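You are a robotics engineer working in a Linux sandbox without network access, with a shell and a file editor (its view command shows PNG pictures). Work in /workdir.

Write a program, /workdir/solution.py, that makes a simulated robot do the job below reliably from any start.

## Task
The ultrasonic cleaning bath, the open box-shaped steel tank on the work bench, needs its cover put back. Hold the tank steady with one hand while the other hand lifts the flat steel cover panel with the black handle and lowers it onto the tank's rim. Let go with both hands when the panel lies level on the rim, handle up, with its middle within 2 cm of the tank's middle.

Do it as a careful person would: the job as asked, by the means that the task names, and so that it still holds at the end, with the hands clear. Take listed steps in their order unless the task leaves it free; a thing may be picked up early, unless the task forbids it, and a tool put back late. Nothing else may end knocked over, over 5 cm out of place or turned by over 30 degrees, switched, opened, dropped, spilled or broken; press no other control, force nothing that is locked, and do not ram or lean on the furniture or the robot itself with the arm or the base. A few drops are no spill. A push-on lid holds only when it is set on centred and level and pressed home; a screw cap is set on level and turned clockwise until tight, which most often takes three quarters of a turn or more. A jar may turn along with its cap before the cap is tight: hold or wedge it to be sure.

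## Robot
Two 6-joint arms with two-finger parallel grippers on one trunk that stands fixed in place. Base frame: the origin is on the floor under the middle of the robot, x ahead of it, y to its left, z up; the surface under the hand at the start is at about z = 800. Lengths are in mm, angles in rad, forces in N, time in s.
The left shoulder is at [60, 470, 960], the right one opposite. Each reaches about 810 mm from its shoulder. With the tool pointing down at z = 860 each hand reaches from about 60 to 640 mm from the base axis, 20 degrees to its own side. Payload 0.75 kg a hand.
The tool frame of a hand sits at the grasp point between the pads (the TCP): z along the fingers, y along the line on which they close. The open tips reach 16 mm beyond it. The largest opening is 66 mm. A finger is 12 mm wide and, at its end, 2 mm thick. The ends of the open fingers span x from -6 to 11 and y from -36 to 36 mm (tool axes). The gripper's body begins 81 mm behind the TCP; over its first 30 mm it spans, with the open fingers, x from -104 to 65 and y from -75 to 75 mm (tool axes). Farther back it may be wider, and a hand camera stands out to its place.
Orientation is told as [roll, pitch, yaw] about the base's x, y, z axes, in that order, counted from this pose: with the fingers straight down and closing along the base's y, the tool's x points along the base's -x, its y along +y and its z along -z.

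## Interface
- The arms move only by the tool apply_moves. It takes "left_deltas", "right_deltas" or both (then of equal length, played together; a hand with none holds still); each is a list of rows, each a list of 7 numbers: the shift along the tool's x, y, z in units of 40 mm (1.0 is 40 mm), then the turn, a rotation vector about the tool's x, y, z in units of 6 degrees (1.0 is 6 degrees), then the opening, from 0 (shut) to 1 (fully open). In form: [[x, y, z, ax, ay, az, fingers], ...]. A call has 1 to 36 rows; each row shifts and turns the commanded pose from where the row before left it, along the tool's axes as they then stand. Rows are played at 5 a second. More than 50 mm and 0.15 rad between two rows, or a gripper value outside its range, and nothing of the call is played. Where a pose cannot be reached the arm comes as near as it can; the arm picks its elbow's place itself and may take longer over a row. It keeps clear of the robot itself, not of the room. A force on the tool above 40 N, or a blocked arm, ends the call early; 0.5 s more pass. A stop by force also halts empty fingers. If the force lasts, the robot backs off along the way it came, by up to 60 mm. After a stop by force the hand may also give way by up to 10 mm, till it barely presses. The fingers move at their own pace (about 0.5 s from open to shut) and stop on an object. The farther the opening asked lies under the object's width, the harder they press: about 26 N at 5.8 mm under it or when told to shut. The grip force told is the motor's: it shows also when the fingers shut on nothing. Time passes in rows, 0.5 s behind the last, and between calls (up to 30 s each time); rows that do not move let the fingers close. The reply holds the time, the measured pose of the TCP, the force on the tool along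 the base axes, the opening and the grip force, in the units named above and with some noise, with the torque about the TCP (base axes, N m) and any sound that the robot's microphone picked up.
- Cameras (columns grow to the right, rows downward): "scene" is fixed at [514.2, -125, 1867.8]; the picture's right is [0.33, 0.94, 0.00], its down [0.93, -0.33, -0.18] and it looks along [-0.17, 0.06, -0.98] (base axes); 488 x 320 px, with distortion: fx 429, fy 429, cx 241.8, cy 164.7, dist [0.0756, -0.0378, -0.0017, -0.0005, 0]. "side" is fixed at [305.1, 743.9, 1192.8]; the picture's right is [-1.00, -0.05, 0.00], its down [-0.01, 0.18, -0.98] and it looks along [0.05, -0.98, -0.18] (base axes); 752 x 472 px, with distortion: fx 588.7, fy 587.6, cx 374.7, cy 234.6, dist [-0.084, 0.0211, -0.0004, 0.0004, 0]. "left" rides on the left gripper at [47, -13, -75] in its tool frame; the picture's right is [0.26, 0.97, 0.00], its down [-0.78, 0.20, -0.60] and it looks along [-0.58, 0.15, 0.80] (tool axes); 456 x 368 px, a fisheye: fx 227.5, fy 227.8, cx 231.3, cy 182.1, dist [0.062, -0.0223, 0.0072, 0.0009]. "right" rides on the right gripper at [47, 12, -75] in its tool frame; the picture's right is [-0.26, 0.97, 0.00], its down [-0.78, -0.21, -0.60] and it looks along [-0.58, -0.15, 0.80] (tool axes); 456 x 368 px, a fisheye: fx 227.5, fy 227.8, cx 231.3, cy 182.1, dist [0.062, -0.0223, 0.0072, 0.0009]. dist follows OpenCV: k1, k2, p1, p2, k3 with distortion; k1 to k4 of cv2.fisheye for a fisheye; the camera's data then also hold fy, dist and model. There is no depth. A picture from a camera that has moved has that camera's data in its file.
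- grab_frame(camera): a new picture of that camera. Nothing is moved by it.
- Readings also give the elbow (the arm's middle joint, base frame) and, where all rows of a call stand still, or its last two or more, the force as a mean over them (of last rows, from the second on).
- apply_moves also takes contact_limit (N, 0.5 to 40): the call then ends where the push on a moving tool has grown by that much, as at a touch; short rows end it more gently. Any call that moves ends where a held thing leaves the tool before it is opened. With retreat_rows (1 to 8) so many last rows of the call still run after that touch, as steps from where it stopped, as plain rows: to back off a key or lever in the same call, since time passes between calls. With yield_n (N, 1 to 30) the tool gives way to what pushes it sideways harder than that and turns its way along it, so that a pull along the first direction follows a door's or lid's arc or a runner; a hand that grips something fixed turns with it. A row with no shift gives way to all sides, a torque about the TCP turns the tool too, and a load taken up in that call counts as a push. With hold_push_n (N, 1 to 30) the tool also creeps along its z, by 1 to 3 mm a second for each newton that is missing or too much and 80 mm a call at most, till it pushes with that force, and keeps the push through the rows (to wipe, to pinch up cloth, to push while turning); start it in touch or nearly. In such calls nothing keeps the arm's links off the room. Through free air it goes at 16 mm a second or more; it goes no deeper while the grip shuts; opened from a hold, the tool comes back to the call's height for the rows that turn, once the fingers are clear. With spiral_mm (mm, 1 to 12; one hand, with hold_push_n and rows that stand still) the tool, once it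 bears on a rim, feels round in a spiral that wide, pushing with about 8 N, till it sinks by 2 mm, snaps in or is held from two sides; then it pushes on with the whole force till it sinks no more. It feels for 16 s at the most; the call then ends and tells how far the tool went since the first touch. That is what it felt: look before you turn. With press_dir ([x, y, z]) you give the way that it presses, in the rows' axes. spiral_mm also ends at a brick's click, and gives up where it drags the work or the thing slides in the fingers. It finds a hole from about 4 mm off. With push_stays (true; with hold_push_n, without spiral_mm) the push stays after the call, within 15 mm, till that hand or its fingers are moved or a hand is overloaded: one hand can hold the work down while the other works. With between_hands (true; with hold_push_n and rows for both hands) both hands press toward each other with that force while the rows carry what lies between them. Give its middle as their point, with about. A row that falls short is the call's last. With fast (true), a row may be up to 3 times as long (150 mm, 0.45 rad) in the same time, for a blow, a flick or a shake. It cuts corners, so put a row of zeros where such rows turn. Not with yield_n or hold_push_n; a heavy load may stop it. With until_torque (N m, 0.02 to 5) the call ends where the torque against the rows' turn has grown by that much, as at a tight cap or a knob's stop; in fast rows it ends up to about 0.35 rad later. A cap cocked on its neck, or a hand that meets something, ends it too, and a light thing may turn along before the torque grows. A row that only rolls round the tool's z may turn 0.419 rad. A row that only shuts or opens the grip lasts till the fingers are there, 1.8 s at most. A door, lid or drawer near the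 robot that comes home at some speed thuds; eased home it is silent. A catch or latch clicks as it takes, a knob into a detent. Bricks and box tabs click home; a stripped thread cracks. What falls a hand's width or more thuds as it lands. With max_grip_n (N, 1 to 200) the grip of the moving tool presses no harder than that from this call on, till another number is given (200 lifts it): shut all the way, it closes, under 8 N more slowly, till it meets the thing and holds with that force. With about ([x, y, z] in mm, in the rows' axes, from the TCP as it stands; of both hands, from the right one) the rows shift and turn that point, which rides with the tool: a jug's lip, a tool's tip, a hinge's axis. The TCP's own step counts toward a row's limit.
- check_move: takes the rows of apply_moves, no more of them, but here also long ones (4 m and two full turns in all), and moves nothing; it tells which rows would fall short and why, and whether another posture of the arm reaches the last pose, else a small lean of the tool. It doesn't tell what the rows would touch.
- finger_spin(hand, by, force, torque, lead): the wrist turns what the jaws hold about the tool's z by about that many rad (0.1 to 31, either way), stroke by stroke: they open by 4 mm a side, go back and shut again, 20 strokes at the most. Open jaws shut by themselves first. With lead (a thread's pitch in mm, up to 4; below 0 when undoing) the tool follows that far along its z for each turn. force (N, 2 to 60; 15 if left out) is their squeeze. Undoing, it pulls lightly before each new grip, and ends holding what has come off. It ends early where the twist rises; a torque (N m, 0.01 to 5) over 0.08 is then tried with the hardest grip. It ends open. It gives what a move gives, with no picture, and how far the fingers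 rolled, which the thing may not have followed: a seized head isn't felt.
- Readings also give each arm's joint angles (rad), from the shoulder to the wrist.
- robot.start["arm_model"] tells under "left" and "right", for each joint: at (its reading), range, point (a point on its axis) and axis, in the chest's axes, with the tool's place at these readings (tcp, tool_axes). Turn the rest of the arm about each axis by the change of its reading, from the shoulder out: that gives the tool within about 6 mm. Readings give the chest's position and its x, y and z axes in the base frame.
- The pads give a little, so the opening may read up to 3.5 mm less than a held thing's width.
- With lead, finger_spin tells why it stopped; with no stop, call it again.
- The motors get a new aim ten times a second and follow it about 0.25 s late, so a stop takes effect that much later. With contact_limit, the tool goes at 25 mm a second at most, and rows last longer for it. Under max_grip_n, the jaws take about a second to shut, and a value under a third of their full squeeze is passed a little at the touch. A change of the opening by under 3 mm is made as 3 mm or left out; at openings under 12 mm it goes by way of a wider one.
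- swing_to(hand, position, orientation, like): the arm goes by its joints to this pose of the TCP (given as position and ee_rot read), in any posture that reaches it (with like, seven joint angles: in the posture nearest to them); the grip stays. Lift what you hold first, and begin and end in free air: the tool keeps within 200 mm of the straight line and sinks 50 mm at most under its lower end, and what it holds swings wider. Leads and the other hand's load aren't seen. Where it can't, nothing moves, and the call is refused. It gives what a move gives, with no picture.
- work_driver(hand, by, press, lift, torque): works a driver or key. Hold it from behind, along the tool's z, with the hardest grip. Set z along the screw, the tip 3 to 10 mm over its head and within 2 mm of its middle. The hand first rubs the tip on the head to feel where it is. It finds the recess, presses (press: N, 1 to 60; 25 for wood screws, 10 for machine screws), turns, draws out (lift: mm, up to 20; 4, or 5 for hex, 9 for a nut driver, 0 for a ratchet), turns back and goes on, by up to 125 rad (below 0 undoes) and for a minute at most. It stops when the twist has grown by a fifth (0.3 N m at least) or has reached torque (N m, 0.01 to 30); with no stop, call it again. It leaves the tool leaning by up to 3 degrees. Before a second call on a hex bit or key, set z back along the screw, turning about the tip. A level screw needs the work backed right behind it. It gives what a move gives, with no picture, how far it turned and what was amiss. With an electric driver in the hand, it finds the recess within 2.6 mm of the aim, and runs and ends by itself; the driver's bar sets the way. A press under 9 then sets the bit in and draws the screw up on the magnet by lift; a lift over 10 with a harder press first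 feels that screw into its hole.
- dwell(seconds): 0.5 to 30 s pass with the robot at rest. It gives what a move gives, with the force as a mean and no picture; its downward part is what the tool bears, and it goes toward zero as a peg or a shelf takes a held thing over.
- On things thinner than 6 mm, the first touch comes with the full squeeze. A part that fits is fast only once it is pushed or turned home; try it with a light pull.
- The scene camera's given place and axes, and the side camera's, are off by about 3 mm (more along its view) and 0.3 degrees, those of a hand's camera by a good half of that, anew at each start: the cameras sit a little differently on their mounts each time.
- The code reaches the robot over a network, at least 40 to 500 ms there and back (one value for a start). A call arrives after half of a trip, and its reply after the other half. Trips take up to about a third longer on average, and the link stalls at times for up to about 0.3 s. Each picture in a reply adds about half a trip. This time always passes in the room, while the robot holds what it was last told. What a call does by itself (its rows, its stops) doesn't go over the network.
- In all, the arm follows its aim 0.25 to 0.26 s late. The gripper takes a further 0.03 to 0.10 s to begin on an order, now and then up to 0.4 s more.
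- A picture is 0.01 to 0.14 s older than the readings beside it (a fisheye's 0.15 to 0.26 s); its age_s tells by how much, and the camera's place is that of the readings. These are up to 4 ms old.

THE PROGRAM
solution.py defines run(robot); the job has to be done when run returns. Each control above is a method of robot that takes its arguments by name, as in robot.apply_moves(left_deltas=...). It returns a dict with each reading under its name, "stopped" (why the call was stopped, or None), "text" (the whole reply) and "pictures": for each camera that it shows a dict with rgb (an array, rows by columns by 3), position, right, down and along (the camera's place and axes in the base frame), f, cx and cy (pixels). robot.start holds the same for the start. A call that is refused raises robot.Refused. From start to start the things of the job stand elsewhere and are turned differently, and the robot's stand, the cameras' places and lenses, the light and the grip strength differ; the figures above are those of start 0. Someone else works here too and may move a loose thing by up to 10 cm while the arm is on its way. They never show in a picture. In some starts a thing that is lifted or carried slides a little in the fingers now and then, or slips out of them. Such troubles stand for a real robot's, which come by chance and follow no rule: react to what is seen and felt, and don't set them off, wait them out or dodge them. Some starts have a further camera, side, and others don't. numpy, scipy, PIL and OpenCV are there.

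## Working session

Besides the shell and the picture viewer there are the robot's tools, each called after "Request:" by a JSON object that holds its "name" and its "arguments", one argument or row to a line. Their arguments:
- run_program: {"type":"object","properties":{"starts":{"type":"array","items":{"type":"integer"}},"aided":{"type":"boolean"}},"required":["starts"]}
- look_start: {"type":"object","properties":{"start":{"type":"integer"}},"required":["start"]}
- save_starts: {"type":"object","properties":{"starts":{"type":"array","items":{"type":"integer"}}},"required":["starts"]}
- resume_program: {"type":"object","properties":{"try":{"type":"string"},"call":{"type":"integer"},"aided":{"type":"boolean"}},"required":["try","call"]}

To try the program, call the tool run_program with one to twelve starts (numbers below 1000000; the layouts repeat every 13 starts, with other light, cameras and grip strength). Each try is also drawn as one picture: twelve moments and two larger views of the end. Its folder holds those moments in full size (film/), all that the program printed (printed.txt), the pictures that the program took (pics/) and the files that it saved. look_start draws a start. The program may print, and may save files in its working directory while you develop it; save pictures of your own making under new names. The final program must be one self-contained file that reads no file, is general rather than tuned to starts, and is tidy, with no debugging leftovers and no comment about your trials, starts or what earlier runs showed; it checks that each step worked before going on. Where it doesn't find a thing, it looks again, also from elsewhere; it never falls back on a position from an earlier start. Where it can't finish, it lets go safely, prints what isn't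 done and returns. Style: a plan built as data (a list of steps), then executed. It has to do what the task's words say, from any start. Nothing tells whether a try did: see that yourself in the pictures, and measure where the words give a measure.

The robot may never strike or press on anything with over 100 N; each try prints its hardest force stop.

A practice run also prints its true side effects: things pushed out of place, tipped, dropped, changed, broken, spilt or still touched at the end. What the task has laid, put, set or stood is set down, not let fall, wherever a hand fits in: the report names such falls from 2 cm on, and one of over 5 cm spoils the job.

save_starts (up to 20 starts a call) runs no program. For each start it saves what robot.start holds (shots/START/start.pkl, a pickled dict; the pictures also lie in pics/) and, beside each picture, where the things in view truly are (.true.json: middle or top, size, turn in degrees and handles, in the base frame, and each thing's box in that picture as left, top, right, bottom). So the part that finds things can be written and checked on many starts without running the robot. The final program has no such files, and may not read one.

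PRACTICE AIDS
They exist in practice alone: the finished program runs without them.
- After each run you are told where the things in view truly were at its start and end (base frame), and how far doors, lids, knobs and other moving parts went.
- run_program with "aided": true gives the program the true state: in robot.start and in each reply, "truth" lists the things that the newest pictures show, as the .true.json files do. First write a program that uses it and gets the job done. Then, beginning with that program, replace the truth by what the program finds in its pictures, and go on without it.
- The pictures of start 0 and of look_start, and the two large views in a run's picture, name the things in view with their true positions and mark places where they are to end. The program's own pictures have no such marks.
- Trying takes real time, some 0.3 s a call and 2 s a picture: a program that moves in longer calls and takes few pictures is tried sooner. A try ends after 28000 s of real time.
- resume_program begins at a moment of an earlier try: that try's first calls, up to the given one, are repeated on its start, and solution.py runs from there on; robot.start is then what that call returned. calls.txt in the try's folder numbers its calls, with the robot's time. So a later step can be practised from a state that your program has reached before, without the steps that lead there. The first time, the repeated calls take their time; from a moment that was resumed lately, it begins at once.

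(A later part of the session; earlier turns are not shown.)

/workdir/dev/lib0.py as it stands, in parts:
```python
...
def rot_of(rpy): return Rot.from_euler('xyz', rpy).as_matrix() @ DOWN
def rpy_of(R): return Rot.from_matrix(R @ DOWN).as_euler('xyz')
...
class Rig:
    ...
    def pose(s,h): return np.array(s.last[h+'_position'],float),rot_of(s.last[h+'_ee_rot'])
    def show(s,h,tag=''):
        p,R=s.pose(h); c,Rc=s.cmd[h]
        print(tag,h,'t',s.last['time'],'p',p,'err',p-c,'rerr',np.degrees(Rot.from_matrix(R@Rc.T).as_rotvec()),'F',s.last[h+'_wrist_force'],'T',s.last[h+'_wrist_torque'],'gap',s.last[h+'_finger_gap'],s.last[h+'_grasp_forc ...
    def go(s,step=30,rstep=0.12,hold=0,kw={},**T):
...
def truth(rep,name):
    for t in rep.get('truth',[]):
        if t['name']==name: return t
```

View /workdir/runs/002_start0/film.png

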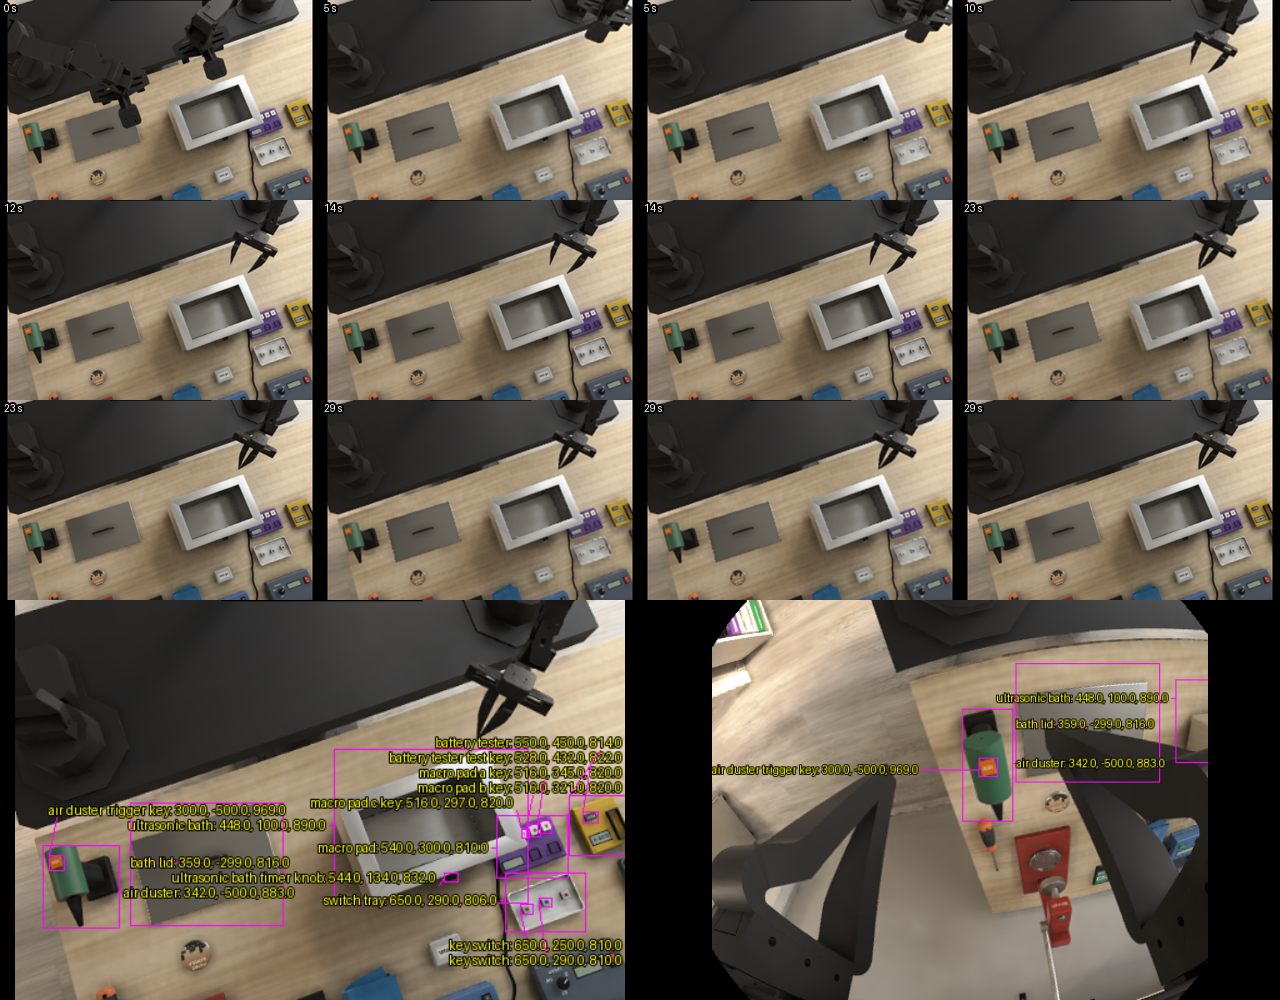

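```bash
cd /workdir; cat > dev/kin.py <<'E'
import sys; sys.path.insert(0,'/workdir/dev')
from lib0 import *
from scipy.optimize import least_squares
d=pickle.load(open('/workdir/shots/0/start.pkl','rb'))
def fk(h,q,pts=False):
    m=d['arm_model'][h]; R=np.eye(3); t=np.zeros(3); P=[]
    for qi,a,p,ax in zip(q,m['at'],m['point'],m['axis']):
        p=np.array(p); P.append(R@p+t+[0,0,960])
        Ri=Rot.from_rotvec(np.array(ax)*(qi-a)).as_matrix()
        t=t+R@(p-Ri@p); R=R@Ri
    out=(R@np.array(m['tcp'])+t+[0,0,960], R@np.array(m['tool_axes']).T)
    return (*out,P) if pts else out
def ik(h,p,R,q0):
    def f(q):
        a,b=fk(h,q); return np.r_[(a-p)/200,Rot.from_matrix(b@R.T).as_rotvec(),q[2]]
    s=least_squares(f,q0); return s.x,s.cost
if __name__=='__main__':
    np.set_printoptions(precision=2)
    print(fk('left',[0.534, -0.344, 0.0, 2.62, 1.545, 0.195, -1.698])[0])
    for cx,cy in ((448,50),(448,100),(448,150),(498,100)):
        for pitch in (0,10,20,30):
          for z in (920,):
            corner=np.array([cx-88,cy+135,z]); dd=np.array([1,-1,0])/2**.5
            R=rot_of([0,-np.radians(90-pitch),-np.pi/4])
            for off in ((0,0),(-30,90)):
                q,c=ik('left',corner+dd*off[0]+[0,0,off[1]],R,[0.5,-.4,0,2.7,-0.3,-0.6,0.3])
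                print(cx,cy,pitch,off,q,round(c,5),fk('left',q,True)[2][5])
E
python3 dev/kin.py
```

```text
[326.1  267.86 940.4 ]
448 50 0 (0, 0) [ 0.74  0.38  0.    2.6  -0.05 -1.41  0.01] 0.0 [218.71 326.16 920.08]
448 50 0 (-30, 90) [ 0.73 -0.11 -0.    2.7  -0.07 -1.01  0.03] 0.0 [ 197.5   347.37 1010.08]
448 50 10 (0, 0) [ 0.74  0.22 -0.    2.6  -0.05 -1.08  0.02] 0.0 [220.87 324.   954.76]
448 50 10 (-30, 90) [ 0.73 -0.25  0.    2.65 -0.09 -0.65  0.06] 0.0 [ 199.66  345.22 1044.75]
448 50 20 (0, 0) [ 0.74  0.09  0.    2.57 -0.07 -0.74  0.03] 0.0 [227.25 317.62 988.38]
448 50 20 (-30, 90) [ 0.73 -0.33  0.    2.56 -0.16 -0.32  0.13] 0.0 [ 206.04  338.84 1078.38]
448 50 30 (0, 0) [ 0.74  0.   -0.    2.49 -0.1  -0.4   0.07] 0.0 [ 237.66  307.21 1019.92]
448 50 30 (-30, 90) [ 0.74 -0.35 -0.    2.45 -1.41 -0.04  1.38] 0.0 [ 216.54  328.49 1109.95]
448 100 0 (0, 0) [ 0.53  0.36 -0.    2.7  -0.25 -1.5   0.02] 0.0 [218.71 376.16 920.08]
448 100 0 (-30, 90) [ 0.49 -0.2  -0.    2.79 -0.35 -1.05  0.18] 0.0 [ 197.51  397.38 1010.07]
448 100 10 (0, 0) [ 0.54  0.18  0.    2.71 -0.27 -1.15  0.07] 0.0 [220.87 374.   954.75]
448 100 10 (-30, 90) [ 0.49 -0.35 -0.    2.74 -0.47 -0.68  0.32] 0.0 [ 199.67  395.23 1044.75]
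448 100 20 (0, 0) [ 0.55  0.02  0.    2.67 -0.32 -0.79  0.14] 0.0 [227.26 367.63 988.38]
448 100 20 (-30, 90) [ 0.51 -0.44 -0.    2.65 -0.78 -0.38  0.64] 0.0 [ 206.07  388.88 1078.37]
448 100 30 (0, 0) [ 0.57 -0.08  0.    2.6  -0.45 -0.45  0.29] 0.0 [ 237.68  357.23 1019.92]
448 100 30 (-30, 90) [ 0.53 -0.47 -0.    2.54 -1.72 -0.22  1.6 ] 0.0 [ 216.55  378.49 1109.96]
448 150 0 (0, 0) [ 0.27  0.36  0.    2.77 -0.52 -1.56  0.01] 0.0 [218.71 426.16 920.08]
448 150 0 (-30, 90) [ 0.16 -0.26  0.    2.84 -0.7  -1.13  0.34] 0.0 [ 197.52  447.39 1010.07]
448 150 10 (0, 0) [ 0.28  0.15 -0.    2.78 -0.54 -1.21  0.11] 0.0 [220.87 424.01 954.75]
448 150 10 (-30, 90) [ 0.18 -0.42  0.    2.79 -0.9  -0.81  0.59] 0.0 [ 199.69  445.25 1044.75]
448 150 20 (0, 0) [ 0.3  -0.03  0.    2.74 -0.61 -0.86  0.26] 0.0 [227.26 417.64 988.37]
448 150 20 (-30, 90) [ 0.21 -0.52 -0.    2.7  -1.25 -0.57  0.97] 0.0 [ 206.1   438.89 1078.38]
448 150 30 (0, 0) [ 0.34 -0.14  0.    2.67 -0.82 -0.54  0.5 ] 0.0 [ 237.69  407.24 1019.92]
448 150 30 (-30, 90) [ 0.26 -0.55  0.    2.59 -1.8  -0.46  1.54] 0.0 [ 216.55  428.49 1109.96]
498 100 0 (0, 0) [ 0.42  0.39 -0.    2.55 -0.37 -1.39  0.07] 0.0 [268.72 376.16 920.07]
498 100 0 (-30, 90) [ 0.37 -0.06 -0.    2.64 -0.48 -1.06  0.25] 0.0 [ 247.52  397.38 1010.07]
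498 100 10 (0, 0) [ 0.43  0.24  0.    2.55 -0.4  -1.07  0.14] 0.0 [270.88 374.01 954.75]
498 100 10 (-30, 90) [ 0.38 -0.19  0.    2.59 -0.62 -0.74  0.41] 0.0 [ 249.68  395.24 1044.75]
498 100 20 (0, 0) [ 0.44  0.12  0.    2.52 -0.48 -0.76  0.24] 0.0 [277.26 367.64 988.37]
498 100 20 (-30, 90) [ 0.39 -0.27 -0.    2.51 -0.92 -0.47  0.73] 0.0 [ 256.08  388.88 1078.37]
498 100 30 (0, 0) [ 0.46  0.04  0.    2.45 -0.68 -0.46  0.46] 0.0 [ 287.69  357.24 1019.92]
498 100 30 (-30, 90) [ 0.42 -0.3  -0.    2.41 -1.62 -0.32  1.43] 0.0 [ 266.54  378.49 1109.95]
```

View /workdir/runs/002_start0/pics/020_side.png

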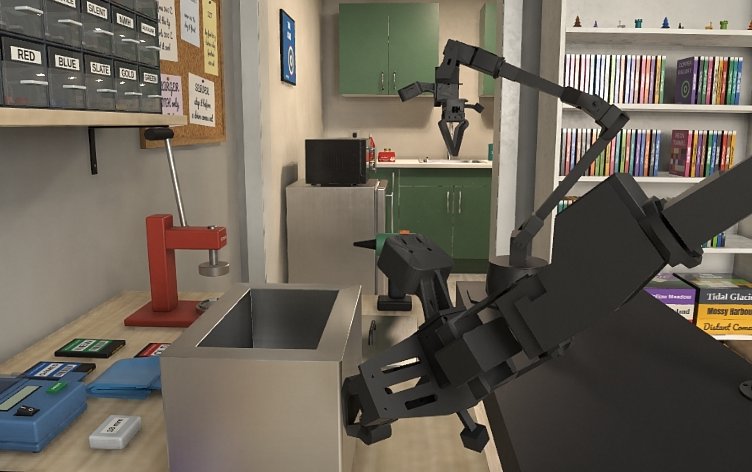

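View /workdir/runs/002_start0/pics/021_left.png

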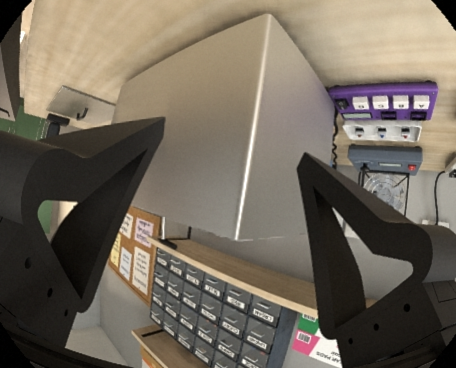

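```bash
cd /workdir; cat > dev/e2.py <<'E'
def run(robot):
    g=Rig(robot); log=[]
    def snap(cam,tag):
        f=robot.grab_frame(camera=cam)
        log.append(dict(tag=tag,cam=cam,pic=f['pictures'][cam],truth=f.get('truth'),read={k:v for k,v in g.last.items() if k not in('pictures','truth','text')}))
        return f
    def settle(h,p,R,grip,n=2):
        for i in range(n):
            pm,Rm=g.pose(h)
            if np.linalg.norm(pm-p)<1.5: break
            g.go(**{h:(g.cmd[h][0]+p-pm,R@Rm.T@g.cmd[h][1],grip)})
    def lidrep(tag):
        f=snap('scene',tag); t=truth(f,'bath lid'); k=truth(f,'ultrasonic bath')
        p,R=g.pose('right')
        if t: print('   LID',tag,t['centre'],t['yaw'],t['tilt'],t['foot_top_z'],'handle-tcp',np.array(t['handles'][0])-p, 'tank',k and (k['centre'],k['yaw']))
        return t,k
    g.go(left=([280,380,1130],rot_of([0,0,-0.4]),1.0),right=([200,-520,1150],rot_of([0,0,0]),1.0))
    lid,tank=lidrep('parked')
    c=np.array(tank['centre'])
    corner=np.array([c[0]-88,c[1]+135,935.])
    d=np.array([1,-1,0])/2**.5
    R=rot_of([0,-np.radians(80),-np.pi/4])
    p=corner-d*55+[0,0,110]
    g.last=robot.swing_to(hand='left',position=list(p),orientation=list(rpy_of(R)),like=[0.5,-0.3,0,2.7,-0.4,-0.7,0.3]); g.cmd['left']=(p,R); g.show('left','swung')
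    p=corner-d*50
    g.go(left=(p,R,1.0),step=20); settle('left',p,R,1.0)
    snap('left','facing'); snap('side','facing')
    p=corner+d*4
    g.go(left=(p,R,1.0),step=6); settle('left',p,R,1.0)
    snap('left','astride'); snap('scene','astride')
    g.go(left=(*g.cmd['left'],0.0),hold=2,kw=dict(max_grip_n=12))
    snap('left','pinched'); snap('side','pinched'); lid,tank=lidrep('pinched')
    # lid
    yaw=(lid['yaw']+45)%180-45; Rg=rot_of([0,0,np.radians(yaw)]); h=np.array(lid['handles'][0])
    g.go(right=(np.r_[h[:2],1080],Rg,1.0)); snap('right','high'); lid,tank=lidrep('high')
    yaw=(lid['yaw']+45)%180-45; Rg=rot_of([0,0,np.radians(yaw)]); h=np.array(lid['handles'][0])
    p=h+[0,0,130]; g.go(right=(p,Rg,1.0)); snap('right','mid')
    p=h+[0,0,50]; g.go(right=(p,Rg,1.0)); settle('right',p,Rg,1.0); snap('right','low'); lid,tank=lidrep('low')
    p=h+[0,0,0]; g.go(right=(g.cmd['right'][0]+p-g.pose('right')[0],g.cmd['right'][1],1.0),step=8); snap('right','astride')
    g.go(right=(*g.cmd['right'],0.0),hold=3); snap('right','shut'); lidrep('shut'); g.show('left')
    p,Rg=g.cmd['right']
    g.go(right=(p+[0,0,30],Rg,0.0),step=6); snap('right','lifted'); lidrep('lifted'); snap('side','lifted')
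    g.go(right=(np.r_[p[:2]+[0,-15],900],Rg,0.0),step=15)
    g.go(right=(np.r_[p[:2]+[0,-15],1055],Rg,0.0),step=20); snap('right','raised'); lidrep('raised')
    Rp=rot_of([0,0,np.pi/2]); p=np.r_[c[:2],1050]
    g.go(right=(p,Rp,0.0),step=20,rstep=0.08); settle('right',p,Rp,0.0); snap('right','hover'); lidrep('hover'); snap('side','hover'); snap('left','hover')
    for i in range(9):
        g.go(right=(g.cmd['right'][0]-[0,0,(25 if i==0 else 5)],g.cmd['right'][1],0.0),step=5)
        lidrep(f'down{i}')
        if g.last['right_wrist_force'][2]>18: break
    snap('right','landed'); snap('side','landed'); snap('left','landed'); g.show('left')
    g.go(right=(*g.cmd['right'],0.7),hold=3); lidrep('opened')
    g.go(right=(g.cmd['right'][0]+[0,0,130],g.cmd['right'][1],0.7),step=15); snap('right','above'); lidrep('above')
    g.go(right=([250,-400,1150],rot_of([0,0,0.5]),1.0)); lidrep('away'); g.show('left')
    pickle.dump(log,open('log.pkl','wb'))
E
cat dev/lib0.py dev/e2.py > solution.py
```

```text
(no output)
```

Request:
{"name": "run_program", "arguments": {
  "starts": [1],
  "aided": true
}}

```text
start 1: the program ran to its end; ended at 55 s after 74 calls; force stops 1, the hardest at 40 N; side effects: bath is still touched; picture: runs/003_start1/film.png
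truly, at the start (base frame, mm): ultrasonic bath middle [448.0, 100.0, 890.0], turned 90.0 degrees; bath lid middle [495.0, -156.0, 816.0], turned -173.0 degrees; ultrasonic bath timer knob middle [544.0, 134.0, 832.0], turned to 0.0 degrees (shut 0.0, open 270.0); macro pad d key middle [516.0, 273.0, 820.0], slid to -0.0 (shut 0.0, open 4.0); macro pad c key middle [516.0, 297.0, 820.0], slid to -0.0 (shut 0.0, open 4.0); macro pad b key middle [516.0, 321.0, 820.0], slid to -0.0 (shut 0.0, open 4.0); macro pad a key middle [516.0, 345.0, 820.0], slid to -0.0 (shut 0.0, open 4.0); macro pad middle [540.0, 300.0, 810.0], turned -90.0 degrees; air duster trigger key middle [300.0, -500.0, 969.0], slid to -0.0 (shut 0.0, open 2.0); air duster middle [342.0, -500.0, 883.0], turned 90.0 degrees; battery tester test key middle [528.0, 432.0, 822.0], slid to -0.0 (shut 0.0, open 2.0)
truly, at the end (base frame, mm): ultrasonic bath middle [458.0, 85.0, 890.0], turned 90.0 degrees; bath lid middle [552.0, -289.0, 824.0], turned -130.0 degrees; macro pad d key middle [516.0, 273.0, 820.0], slid to -0.0 (shut 0.0, open 4.0); macro pad power switch middle [519.0, 248.0, 818.0], turned to -0.0 degrees (shut 0.0, open 24.0); macro pad c key middle [516.0, 297.0, 820.0], slid to -0.0 (shut 0.0, open 4.0); badge press ram middle [690.0, -410.0, 919.0], slid to 0.0 (shut 0.0, open 60.0); macro pad b key middle [516.0, 321.0, 820.0], slid to -0.0 (shut 0.0, open 4.0); macro pad a key middle [516.0, 345.0, 820.0], slid to -0.0 (shut 0.0, open 4.0); macro pad middle [540.0, 300.0, 810.0], turned -90.0 degrees; badge blank middle [520.0, -370.0, 803.0], turned -90.0 degrees; ultrasonic bath timer knob middle [555.0, 118.0, 832.0], turned to 0.0 degrees (shut 0.0, open 270.0); badge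 press middle [730.0, -410.0, 908.0], turned -90.0 degrees; badge press lever middle [781.0, -428.0, 1120.0], turned to -0.0 degrees (shut 0.0, open 80.0); battery tester test key middle [528.0, 432.0, 822.0], slid to -0.0 (shut 0.0, open 2.0); solid state drive middle [710.0, -200.0, 805.0], turned -90.0 degrees; battery tester middle [550.0, 450.0, 814.0], turned -90.0 degrees
truly, parts that move: ultrasonic bath timer knob turns from 0 (shut) to 270 (open) degrees: 0 at the start, 0 to 0 on the way, 0 at the end; macro pad d key slides from 0 (shut) to 4 (open) mm: -0 at the start, -0 to -0 on the way, -0 at the end; macro pad c key slides from 0 (shut) to 4 (open) mm: -0 at the start, -0 to -0 on the way, -0 at the end; macro pad b key slides from 0 (shut) to 4 (open) mm: -0 at the start, -0 to -0 on the way, -0 at the end; macro pad a key slides from 0 (shut) to 4 (open) mm: -0 at the start, -0 to -0 on the way, -0 at the end; air duster trigger key slides from 0 (shut) to 2 (open) mm: -0 at the start, -0 to -0 on the way, -0 at the end; battery tester test key slides from 0 (shut) to 2 (open) mm: -0 at the start, -0 to -0 on the way, -0 at the end; macro pad power switch turns from 0 (shut) to 24 (open) degrees: -0 at the start, -0 to -0 on the way, -0 at the end
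ID down5 [558.0, -291.0, 938.0] -130.0 5 [912.0, 964.0] handle-tcp [-3.2 -6.  -7. ] tank ([458.0, 85.0, 890.0], 90.0)
 right t 47.5 p [ 562.  -285.5  950.3] err [ 209.6 -920.4  -66.2] rerr [  8.1   1.  159. ] F [37.4, 13.3, 3.7] T [-0.11, 0.35, 0.0] gap 7.3 24.3 q [0.356, 0.766, 0.0, 0.756, -0.01, 1.698, -0.536] stop None
   LID down6 [558.0, -291.0, 932.0] -130.0 5 [906.0, 959.0] handle-tcp [-3.  -5.5 -7.3] tank ([458.0, 85.0, 890.0], 90.0)
 right t 48.3 p [ 561.4 -285.2  945.5] err [ 209.  -920.1  -66. ] rerr [  8.1   1.  159. ] F [36.7, 13.0, 2.6] T [-0.15, 0.33, 0.02] gap 7.3 24.4 q [0.356, 0.763, 0.0, 0.778, -0.01, 1.681, -0.534] stop None
   LID down7 [558.0, -291.0, 927.0] -130.0 5 [901.0, 954.0] handle-tcp [-2.4 -5.8 -7.5] tank ([458.0, 85.0, 890.0], 90.0)
 right t 49.2 p [ 559.9 -285.8  940.2] err [ 207.5 -920.7  -66.3] rerr [  8.1   1.  159.1] F [35.5, 12.9, 2.2] T [-0.15, 0.34, 0.02] gap 7.3 24.3 q [0.358, 0.752, 0.0, 0.813, -0.01, 1.655, -0.534] stop None
   LID down8 [556.0, -291.0, 922.0] -130.0 5 [896.0, 949.0] handle-tcp [-2.9 -5.2 -7.2] tank ([458.0, 85.0, 890.0], 90.0)
 left t 49.2 p [365.2 234.7 931.8] err [ -0.8   5.9 -11.5] rerr [1.1 1.7 0.8] F [-2.4, 2.0, -1.2] T [-0.15, -0.11, 0.01] gap 0.0 19.1 q [0.538, 0.106, 0.0, 2.693, -0.269, -1.051, 0.096] stop None
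 right t 51.3 p [ 559.6 -285.8  943.7] err [ 207.2 -920.7  -62.8] rerr [  7.7   0.8 159.1] F [22.4, 7.9, 0.1] T [-0.06, 0.13, 0.06] gap 46.3 0.1 q [0.358, 0.745, 0.0, 0.817, -0.01, 1.655, -0.534] stop None
   LID opened [552.0, -289.0, 824.0] -130.0 6 [800.0, 849.0] handle-tcp [  -8.6   -3.2 -108.7] tank ([458.0, 85.0, 890.0], 90.0)
 right t 53.0 p [ 561.9 -284.7 1028.5] err [ 209.5 -919.6 -108. ] rerr [  5.4  -0.6 159.2] F [-8.9, -2.4, -2.2] T [0.2, -0.34, -0.01] gap 46.3 0.1 q [0.356, 0.892, 0.0, 0.244, -0.01, 2.046, -0.539] stop None
   LID above [552.0, -289.0, 824.0] -130.0 6 [800.0, 849.0] handle-tcp [ -10.9   -4.3 -193.5] tank ([458.0, 85.0, 890.0], 90.0)
 right t 54.5 p [ 561.8 -285.  1031.4] err [ 311.8  115.  -118.6] rerr [-0.8  1.8 22.3] F [-10.1, -3.5, -2.9] T [0.11, -0.36, -0.01] gap 66.0 0.0 q [0.356, 0.887, 0.0, 0.246, -0.01, 2.044, -0.539] stop None
   LID away [552.0, -289.0, 824.0] -130.0 6 [800.0, 849.0] handle-tcp [ -10.8   -4.  -196.4] tank ([458.0, 85.0, 890.0], 90.0)
 left t 54.5 p [365.2 234.7 931.8] err [ -0.8   5.9 -11.5] rerr [1.1 1.7 0.7] F [-2.6, 1.7, 0.7] T [-0.11, -0.07, 0.02] gap 0.0 18.7 q [0.538, 0.106, 0.0, 2.693, -0.269, -1.051, 0.096] stop None
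```

```bash
cd /workdir; cut -c1-330 runs/003_start1/printed.txt | head -42; ls runs/003_start1
```

```text
 left t 3.5 p [ 283.5  378.3 1127.7] err [ 3.5 -1.7 -2.3] rerr [-0.6 -0.  -0. ] F [10.3, -5.2, 6.7] T [-0.14, -0.39, 0.06] gap 66.0 0.1 q [0.382, -0.365, 0.0, 1.714, 0.009, 1.791, -0.016] stop None
 right t 3.5 p [ 199.1 -521.3 1143.7] err [-0.9 -1.3 -6.3] rerr [ 1.2  0.4 -0. ] F [-3.0, 3.0, -11.3] T [-0.17, -0.25, -0.09] gap 66.0 0.1 q [-0.377, -0.634, 0.0, 1.841, 0.017, 1.948, -0.372] stop None
   LID parked [495.0, -156.0, 816.0] -173.0 0 [800.0, 831.0] handle-tcp [ 295.9  365.3 -317.7] tank ([448.0, 100.0, 890.0], 90.0)
swung left t 7.0 p [ 323.3  273.4 1039.8] err [ 2.2 -0.5 -5.2] rerr [ 0.7  0.7 -0. ] F [10.0, -6.8, 2.9] T [0.29, 0.19, 0.26] gap 66.0 0.1 q [0.438, -0.572, 0.0, 2.731, -0.756, -0.508, 0.62] stop None
 left t 8.8 p [325.2 270.1 936.4] err [ 0.6 -0.3  1.4] rerr [ 0.1 -0.   0.1] F [6.1, -0.2, 8.3] T [0.25, 0.26, -0.06] gap 66.0 0.0 q [0.45, -0.003, 0.0, 2.869, -0.363, -1.134, 0.096] stop None
 left t 9.7 p [325.2 270.1 934.9] err [ 1.1 -0.5  1.3] rerr [ 0.2 -0.1  0.1] F [3.3, -4.1, 10.0] T [0.3, 0.38, 0.13] gap 66.0 0.0 q [0.45, 0.009, 0.0, 2.871, -0.363, -1.148, 0.093] stop None
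 left t 12.4 p [359.8 235.5 930.3] err [-3.   3.3 -4.7] rerr [0.3 0.4 0. ] F [-7.6, 8.5, 4.6] T [-0.27, -0.31, -0.17] gap 66.0 0.0 q [0.538, 0.112, 0.0, 2.709, -0.279, -1.075, 0.089] stop None
 left t 13.2 p [362.7 232.2 931.4] err [-3.2  3.4 -8.3] rerr [0.7 0.9 0.1] F [-6.3, 6.2, -1.6] T [-0.22, -0.36, -0.13] gap 66.0 0.0 q [0.543, 0.112, 0.0, 2.693, -0.274, -1.058, 0.091] stop None
 left t 14.0 p [363.1 232.  931. ] err [ -2.9   3.2 -12.3] rerr [1.2 1.6 0.1] F [-2.5, 4.5, -6.2] T [0.04, 0.01, -0.11] gap 66.0 0.1 q [0.545, 0.112, 0.0, 2.691, -0.274, -1.054, 0.093] stop None
 left t 16.6 p [366.9 235.7 931.1] err [  0.9   6.9 -12.2] rerr [1.1 1.7 1.1] F [-3.5, 9.8, -1.8] T [-0.16, -0.32, -0.06] gap 33.5 8.3 q [0.534, 0.11, 0.0, 2.69, -0.267, -1.051, 0.094] stop None
   LID pinched [495.0, -156.0, 816.0] -173.0 0 [800.0, 831.0] handle-tcp [ 295.8  365.7 -319.6] tank ([449.0, 98.0, 890.0], 90.0)
 right t 20.7 p [ 477.3 -178.5 1086.7] err [-17.7 -22.5   6.7] rerr [ 0.6  0.4 -0.3] F [-16.6, -13.0, -9.0] T [0.25, -0.25, 0.08] gap 66.0 0.1 q [0.606, 0.74, 0.0, 0.328, 0.014, 2.073, 0.494] stop None
   LID high [495.0, -156.0, 816.0] -173.0 0 [800.0, 831.0] handle-tcp [  17.7   22.5 -260.7] tank ([453.0, 92.0, 890.0], 90.0)
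 right t 22.6 p [ 478.  -177.2  945.1] err [-17.  -21.2 -10.9] rerr [-0.3  1.7 -0.6] F [22.6, 16.0, 2.0] T [-0.1, 0.31, -0.04] gap 66.0 0.1 q [0.606, 0.593, 0.0, 1.079, 0.012, 1.497, 0.492] stop None
 right t 24.3 p [ 477.9 -176.2  886.3] err [-17.1 -20.2  10.3] rerr [ 1.  -0.3 -0.6] F [5.4, 2.0, 6.3] T [-0.19, 0.34, -0.08] gap 66.0 0.2 q [0.607, 0.607, 0.0, 1.253, 0.012, 1.265, 0.492] stop None
 right t 25.1 p [ 490.7 -155.9  869.4] err [-21.4 -20.1   3.7] rerr [ 0.6  0.1 -0.2] F [-19.4, -14.6, -1.0] T [0.26, -0.19, 0.02] gap 66.0 0.1 q [0.632, 0.731, 0.0, 1.091, -0.002, 1.332, 0.503] stop None
 right t 26.0 p [ 494.9 -154.3  875.6] err [-21.5 -18.4   3.3] rerr [ 0.2  0.4 -0. ] F [-23.0, -15.1, -2.4] T [0.11, -0.35, 0.08] gap 66.0 0.1 q [0.628, 0.74, 0.0, 1.051, -0.002, 1.358, 0.503] stop None
   LID low [495.0, -156.0, 816.0] -173.0 0 [800.0, 831.0] handle-tcp [  0.1  -1.7 -49.6] tank ([453.0, 92.0, 890.0], 90.0)
 right t 28.2 p [ 498.6 -152.9  834.6] err [-17.9 -15.3  11.9] rerr [ 0.5 -0.1 -0.3] F [5.0, 4.5, 5.2] T [-0.28, 0.24, 0.1] gap 66.0 0.1 q [0.627, 0.796, 0.0, 1.091, -0.002, 1.255, 0.503] stop None
 right t 30.1 p [ 497.9 -153.   833. ] err [-18.6 -15.4  10.3] rerr [ 0.6  0.1 -0. ] F [-4.9, -3.2, 5.6] T [0.09, 0.02, 0.0] gap 7.3 24.2 q [0.627, 0.796, 0.0, 1.096, 0.002, 1.25, 0.499] stop None
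   LID shut [495.0, -157.0, 816.0] -173.0 0 [800.0, 831.0] handle-tcp [-2.9 -4.  -7. ] tank ([456.0, 87.0, 890.0], 90.0)
 left t 30.1 p [365.4 234.9 931.7] err [ -0.6   6.1 -11.6] rerr [0.9 1.8 0.8] F [-7.7, 9.3, 0.0] T [-0.11, -0.15, 0.08] gap 7.3 9.3 q [0.536, 0.108, 0.0, 2.693, -0.271, -1.052, 0.099] stop None
 right t 31.9 p [ 493.4 -156.9  836.4] err [-23.1 -19.3 -16.3] rerr [-0.7  1.6 -0. ] F [8.1, 6.6, 1.0] T [-0.23, 0.25, -0.02] gap 7.3 23.9 q [0.627, 0.796, 0.0, 1.086, 0.0, 1.297, 0.499] stop stopped in row 4 (left hand): the held thing left the tool; the commanded pose is now the measured one
   LID lifted [490.0, -161.0, 819.0] -174.0 1 [801.0, 837.0] handle-tcp [-3.4 -4.1 -6.4] tank ([458.0, 85.0, 890.0], 90.0)
 right t 33.6 p [ 489.7 -173.2  862.8] err [-26.8 -20.6 -37.2] rerr [-1.9  3.6  0. ] F [-2.0, 0.3, -11.4] T [0.2, -0.37, -0.01] gap 7.3 24.4 q [0.604, 0.747, 0.0, 1.086, 0.0, 1.386, 0.476] stop None
 right t 35.8 p [ 497.2 -170.5 1044.6] err [-19.3 -17.9 -10.4] rerr [-0.  1. -0.] F [-15.4, -9.8, -7.9] T [0.06, -0.14, -0.05] gap 7.3 24.4 q [0.6, 0.834, 0.0, 0.302, 0.0, 2.026, 0.475] stop None
   LID raised [490.0, -179.0, 1015.0] -173.0 2 [995.0, 1035.0] handle-tcp [ -7.2  -8.5 -19.6] tank ([458.0, 85.0, 890.0], 90.0)
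 right t 36.8 p [ 495.3 -168.1 1042.5] err [  47.3 -268.1   -7.5] rerr [ -1.7   0.5 -81.2] F [-9.7, -7.6, -3.8] T [-0.16, 0.09, -0.09] gap 7.3 23.5 q [0.606, 0.848, 0.0, 0.279, 0.0, 2.042, 0.452] stop None
 right t 37.6 p [ 496.3 -166.8 1036. ] err [  95.6 -534.9  -21.5] rerr [  -4.3    0.6 -161.6] F [1.3, -0.4, 0.6] T [-0.27, 0.26, -0.04] gap 7.3 23.4 q [0.607, 0.89, 0.0, 0.22, 0.002, 2.072, 0.44] stop None
 right t 39.7 p [ 561.2 -286.4 1041.4] err [ 208.8 -921.3  -30.1] rerr [  3.4  -1.9 159.3] F [-10.5, -2.8, -3.0] T [0.04, -0.14, -0.02] gap 7.3 23.8 q [0.354, 0.85, 0.0, 0.283, -0.01, 2.023, -0.541] stop None
   LID hover [555.0, -293.0, 1021.0] -129.0 3 [997.0, 1044.0] handle-tcp [ -5.2  -7.6 -10.4] tank ([458.0, 85.0, 890.0], 90.0)
 right t 42.1 p [ 561.8 -286.4  997.1] err [ 209.4 -921.3  -49.4] rerr [  5.9  -0.4 159.1] F [-27.8, -10.2, -13.8] T [0.14, -0.36, 0.01] gap 7.3 24.1 q [0.354, 0.761, 0.0, 0.607, -0.01, 1.822, -0.539] stop stopped in row 5 (right hand): the force on the tool passed its limit at 40 N (the readings are from after the stop); the co
   LID down0 [559.0, -292.0, 979.0] -130.0 4 [958.0, 1000.0] handle-tcp [-2.8 -5.6 -8.1] tank ([458.0, 85.0, 890.0], 90.0)
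 right t 43.0 p [ 562.9 -286.1  993.2] err [ 210.5 -921.   -48.3] rerr [  5.9  -0.4 159.1] F [17.6, 6.4, 6.3] T [-0.17, 0.34, 0.03] gap 7.3 23.4 q [0.354, 0.763, 0.0, 0.616, -0.01, 1.81, -0.539] stop None
   LID down1 [560.0, -291.0, 975.0] -130.0 4 [953.0, 996.0] handle-tcp [-2.9 -5.9 -8.2] tank ([458.0, 85.0, 890.0], 90.0)
 right t 43.9 p [ 562.9 -286.   981.8] err [ 210.5 -920.9  -54.7] rerr [  6.6   0.  159.2] F [24.6, 9.2, 6.8] T [-0.15, 0.35, -0.01] gap 7.3 24.0 q [0.354, 0.766, 0.0, 0.651, -0.01, 1.784, -0.539] stop None
   LID down2 [560.0, -291.0, 964.0] -130.0 4 [941.0, 987.0] handle-tcp [-2.9 -6.  -7.8] tank ([458.0, 85.0, 890.0], 90.0)
 right t 44.8 p [ 562.2 -286.2  968.1] err [ 209.8 -921.1  -63.4] rerr [  7.8   0.7 159.1] F [34.2, 12.0, 4.0] T [-0.12, 0.39, 0.0] gap 7.3 23.7 q [0.354, 0.768, 0.0, 0.693, -0.01, 1.754, -0.539] stop None
   LID down3 [558.0, -292.0, 950.0] -130.0 5 [924.0, 975.0] handle-tcp [-3.2 -5.8 -8.1] tank ([458.0, 85.0, 890.0], 90.0)
 right t 45.7 p [ 562.5 -286.1  963. ] err [ 210.1 -921.   -63.5] rerr [  7.9   0.8 159.1] F [34.5, 13.8, 5.1] T [-0.16, 0.35, 0.03] gap 7.3 23.8 q [0.354, 0.768, 0.0, 0.71, -0.01, 1.738, -0.539] stop None
   LID down4 [559.0, -292.0, 945.0] -130.0 5 [919.0, 971.0] handle-tcp [-3.5 -5.9 -8. ] tank ([458.0, 85.0, 890.0], 90.0)
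 right t 46.5 p [ 562.2 -286.   956. ] err [ 209.8 -920.9  -65.5] rerr [  8.    0.9 159. ] F [36.0, 12.7, 4.1] T [-0.1, 0.32, 0.03] gap 7.3 24.2 q [0.354, 0.768, 0.0, 0.733, -0.01, 1.719, -0.538] stop None
calls.txt
film
film.png
log.pkl
pics
printed.txt
solution.py
```

View /workdir/runs/003_start1/film.png

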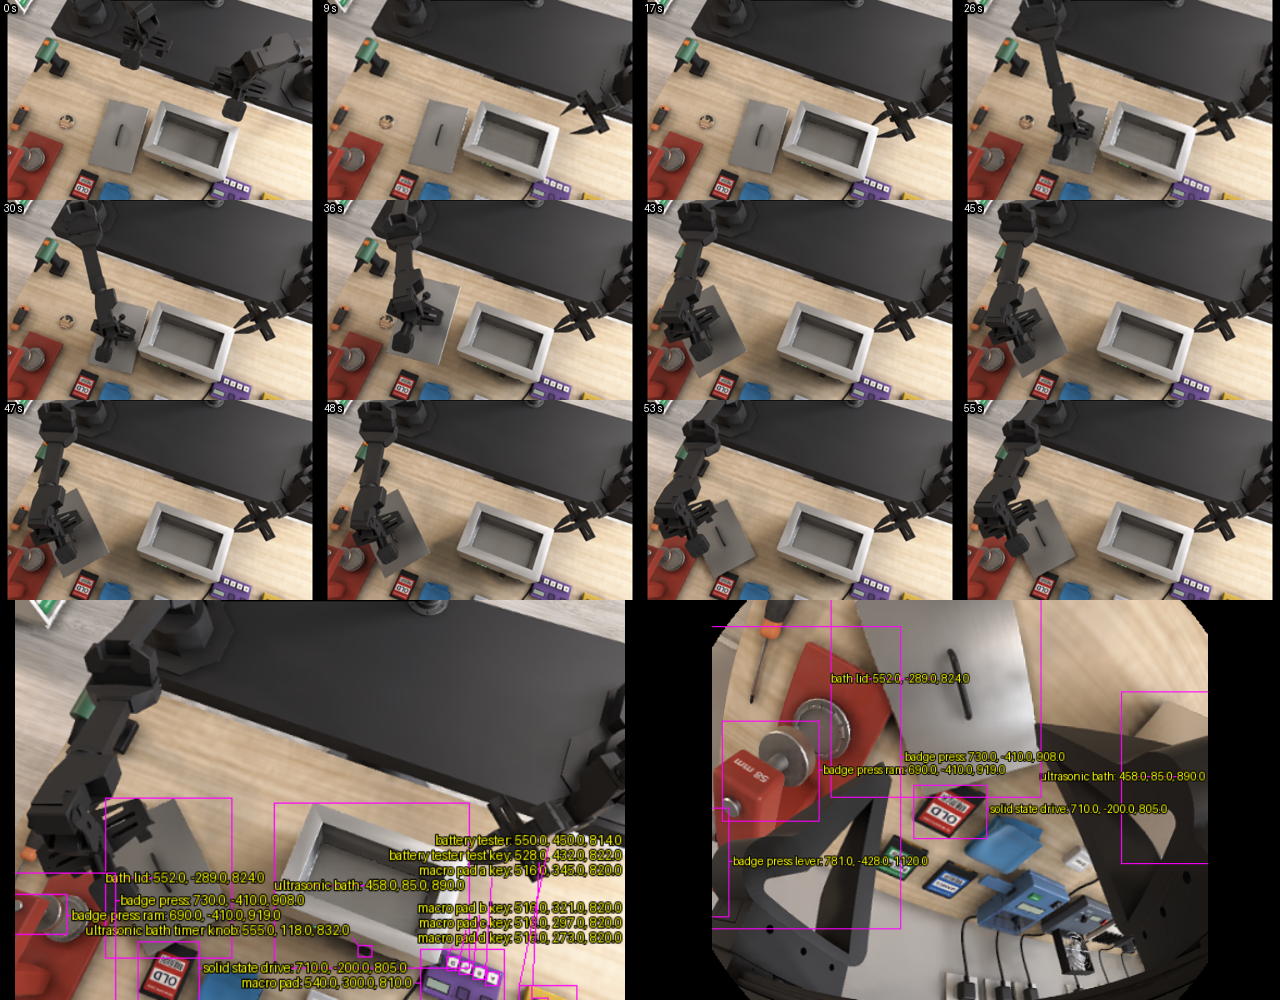

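```bash
cd /workdir; cat > dev/e3.py <<'E'
def run(robot):
    g=Rig(robot); log=[]
    def snap(cam,tag):
        f=robot.grab_frame(camera=cam)
        log.append(dict(tag=tag,cam=cam,pic=f['pictures'][cam],truth=f.get('truth'),read={k:v for k,v in g.last.items() if k not in('pictures','truth','text')}))
        return f
    def tankrep(tag):
        k=truth(robot.grab_frame(camera='scene'),'ultrasonic bath'); print('  TANK',tag,k['centre'],k['yaw'],'gap',g.last['left_finger_gap'],g.last['left_grasp_force'],g.last['left_position'],g.last['time']); return k
    g.go(left=([320,380,1060],rot_of([0,0,0]),1.0),right=([200,-520,1150],rot_of([0,0,0]),1.0))
    snap('side','xz')
    g.go(left=([320,380,1060],rot_of([0,0,-np.pi/2]),1.0)); snap('side','yz')
    g.go(left=([320,380,1060],rot_of([0,0,-np.pi/2]),0.15),hold=4); snap('side','yz shut')
    g.go(left=([280,380,1130],rot_of([0,0,-0.4]),1.0))
    tank=tankrep('start'); c=np.array(tank['centre'])
    corner=np.array([c[0]-88,c[1]+135,935.])
    d=np.array([1,-1,0])/2**.5
    R=rot_of([0,-np.radians(80),-np.pi/4])
    p=corner-d*55+[0,0,110]
    g.last=robot.swing_to(hand='left',position=list(p),orientation=list(rpy_of(R)),like=[0.5,-0.3,0,2.7,-0.4,-0.7,0.3]); g.cmd['left']=(p,R); g.show('left','swung')
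    g.go(left=(corner-d*50,R,1.0),step=20); snap('left','facing')
    g.go(left=(corner+d*8,R,1.0),step=6); snap('left','astride')
    for force in (3,5,7,9):
        g.go(left=(*g.cmd['left'],0.0),hold=2,kw=dict(max_grip_n=force)); print(g.last['text'][-300:]); tankrep(f'{force} N')
        for i in range(3):
            g.last=robot.dwell(seconds=15); tankrep(f'{force} N')
    pickle.dump(log,open('log.pkl','wb'))
E
cat dev/lib0.py dev/e3.py > solution.py
```

```text
(no output)
```

Request:
{"name": "run_program", "arguments": {
  "starts": [0],
  "aided": true
}}

```text
start 0: the program ran to its end; ended at 221 s after 45 calls; force stops 0; side effects: bath is still touched; picture: runs/004_start0/film.png
truly, at the start (base frame, mm): ultrasonic bath middle [448.0, 100.0, 890.0], turned 90.0 degrees; bath lid middle [359.0, -299.0, 816.0], turned 88.0 degrees; air duster trigger key middle [300.0, -500.0, 969.0], slid to -0.0 (shut 0.0, open 2.0); ultrasonic bath timer knob middle [544.0, 134.0, 832.0], turned to 0.0 degrees (shut 0.0, open 270.0); air duster middle [342.0, -500.0, 883.0], turned 90.0 degrees; badge blank middle [520.0, -370.0, 803.0], turned -90.0 degrees; macro pad c key middle [516.0, 297.0, 820.0], slid to -0.0 (shut 0.0, open 4.0); macro pad b key middle [516.0, 321.0, 820.0], slid to -0.0 (shut 0.0, open 4.0); macro pad middle [540.0, 300.0, 810.0], turned -90.0 degrees; macro pad a key middle [516.0, 345.0, 820.0], slid to -0.0 (shut 0.0, open 4.0)
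truly, at the end (base frame, mm): ultrasonic bath middle [449.0, 88.0, 890.0], turned 93.0 degrees; bath lid middle [359.0, -299.0, 816.0], turned 88.0 degrees; macro pad power switch middle [519.0, 248.0, 818.0], turned to -0.0 degrees (shut 0.0, open 24.0); macro pad d key middle [516.0, 273.0, 820.0], slid to -0.0 (shut 0.0, open 4.0); macro pad c key middle [516.0, 297.0, 820.0], slid to -0.0 (shut 0.0, open 4.0); air duster trigger key middle [300.0, -500.0, 969.0], slid to -0.0 (shut 0.0, open 2.0); macro pad b key middle [516.0, 321.0, 820.0], slid to -0.0 (shut 0.0, open 4.0); macro pad a key middle [516.0, 345.0, 820.0], slid to -0.0 (shut 0.0, open 4.0); ultrasonic bath timer knob middle [543.0, 126.0, 832.0], turned to 0.0 degrees (shut 0.0, open 270.0); macro pad middle [540.0, 300.0, 810.0], turned -90.0 degrees; air duster middle [342.0, -500.0, 883.0], turned 90.0 degrees; battery tester test key middle [528.0, 432.0, 822.0], slid to -0.0 (shut 0.0, open 2.0); key switch middle [650.0, 250.0, 810.0], turned -90.0 degrees; battery tester middle [550.0, 450.0, 814.0], turned -90.0 degrees; key switch middle [650.0, 290.0, 810.0], turned -90.0 degrees; switch tray middle [650.0, 290.0, 806.0], turned -90.0 degrees
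truly, parts that move: air duster trigger key slides from 0 (shut) to 2 (open) mm: -0 at the start, -0 to -0 on the way, -0 at the end; ultrasonic bath timer knob turns from 0 (shut) to 270 (open) degrees: 0 at the start, 0 to 0 on the way, 0 at the end; macro pad c key slides from 0 (shut) to 4 (open) mm: -0 at the start, -0 to -0 on the way, -0 at the end; macro pad b key slides from 0 (shut) to 4 (open) mm: -0 at the start, -0 to -0 on the way, -0 at the end; macro pad a key slides from 0 (shut) to 4 (open) mm: -0 at the start, -0 to -0 on the way, -0 at the end; battery tester test key slides from 0 (shut) to 2 (open) mm: -0 at the start, -0 to -0 on the way, -0 at the end; macro pad d key slides from 0 (shut) to 4 (open) mm: -0 at the start, -0 to -0 on the way, -0 at the end; macro pad power switch turns from 0 (shut) to 24 (open) degrees: -0 at the start, -0 to -0 on the way, -0 at the end
] 58.0
  TANK 3 N [451.0, 94.0, 890.0] 90.0 gap 64.0 2.6 [369.8, 238.2, 928.5] 73.8
 left t 75.2 p [370.2 238.8 929. ] err [ 4.5  9.5 -6. ] rerr [0.1 1.2 2.3] F [-1.3, 10.4, 8.5] T [0.43, 0.42, 0.17] gap 61.2 3.3 q [0.531, 0.122, 0.0, 2.688, -0.246, -1.056, 0.094] stop None

right_grasp_force: 0.0
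right_joint angles: [-0.386, -0.627, 0.0, 1.815, 0.021, 1.958, -0.377]
right_elbow: [-58.0, -422.0, 1238.0]
left joints allow a turn about the tool's z of: [3.142, -2.967]
chest position: [0.1, 0.2, 960.0]
chest axes: [[1.0, 0.0, 0.0], [0.0, 1.0, -0.0003], [0.0, 0.0003, 1.0]]
  TANK 5 N [451.0, 94.0, 890.0] 90.0 gap 61.2 3.3 [370.2, 238.8, 929.0] 75.2
  TANK 5 N [451.0, 94.0, 890.0] 90.0 gap 61.2 3.3 [370.2, 238.7, 929.0] 91.1
  TANK 5 N [451.0, 93.0, 890.0] 90.0 gap 61.2 3.0 [370.2, 238.6, 929.0] 106.9
  TANK 5 N [451.0, 93.0, 890.0] 90.0 gap 61.2 3.0 [370.2, 238.6, 929.0] 122.7
 left t 124.2 p [370.9 240.  926.7] err [ 5.2 10.7 -8.3] rerr [0.3 1.6 2.4] F [-3.8, 11.3, -2.4] T [-0.13, -0.27, 0.27] gap 54.0 4.1 q [0.525, 0.126, 0.0, 2.688, -0.251, -1.052, 0.096] stop None

right_grasp_force: 0.1
right_joint angles: [-0.386, -0.627, 0.0, 1.815, 0.023, 1.958, -0.379]
right_elbow: [-58.0, -422.0, 1238.0]
left joints allow a turn about the tool's z of: [3.142, -2.967]
chest position: [0.1, 0.2, 960.0]
chest axes: [[1.0, 0.0, 0.0], [0.0, 1.0, -0.0003], [0.0, 0.0003, 1.0]]
  TANK 7 N [451.0, 93.0, 890.0] 91.0 gap 54.0 4.1 [370.9, 240.0, 926.7] 124.2
  TANK 7 N [449.0, 89.0, 890.0] 92.0 gap 35.2 5.2 [371.1, 240.0, 926.6] 140.0
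  TANK 7 N [449.0, 89.0, 890.0] 93.0 gap 35.0 5.4 [370.9, 239.8, 926.6] 155.9
  TANK 7 N [449.0, 89.0, 890.0] 93.0 gap 35.0 4.6 [370.7, 239.6, 926.6] 171.7
 left t 173.1 p [370.7 239.5 926.6] err [ 5.  10.2 -8.4] rerr [0.4 1.6 2.3] F [-2.5, 12.2, 0.7] T [0.01, -0.01, 0.24] gap 34.8 7.6 q [0.525, 0.126, 0.0, 2.686, -0.253, -1.049, 0.096] stop None
grasp_force: 0.0
right_joint angles: [-0.386, -0.628, 0.0, 1.815, 0.023, 1.958, -0.379]
right_elbow: [-58.9, -422.0, 1238.0]
left joints allow a turn about the tool's z of: [3.142, -2.967]
chest position: [0.1, 0.2, 960.0]
chest axes: [[1.0, 0.0, 0.0001], [0.0, 1.0, -0.0003], [-0.0001, 0.0003, 1.0]]
  TANK 9 N [449.0, 88.0, 890.0] 93.0 gap 34.8 7.6 [370.7, 239.5, 926.6] 173.1
  TANK 9 N [449.0, 88.0, 890.0] 93.0 gap 34.8 7.3 [370.7, 239.5, 926.8] 188.9
  TANK 9 N [449.0, 88.0, 890.0] 93.0 gap 34.6 7.9 [369.9, 238.7, 926.6] 204.8
  TANK 9 N [449.0, 88.0, 890.0] 93.0 gap 34.6 7.3 [369.7, 238.5, 926.6] 220.6
```

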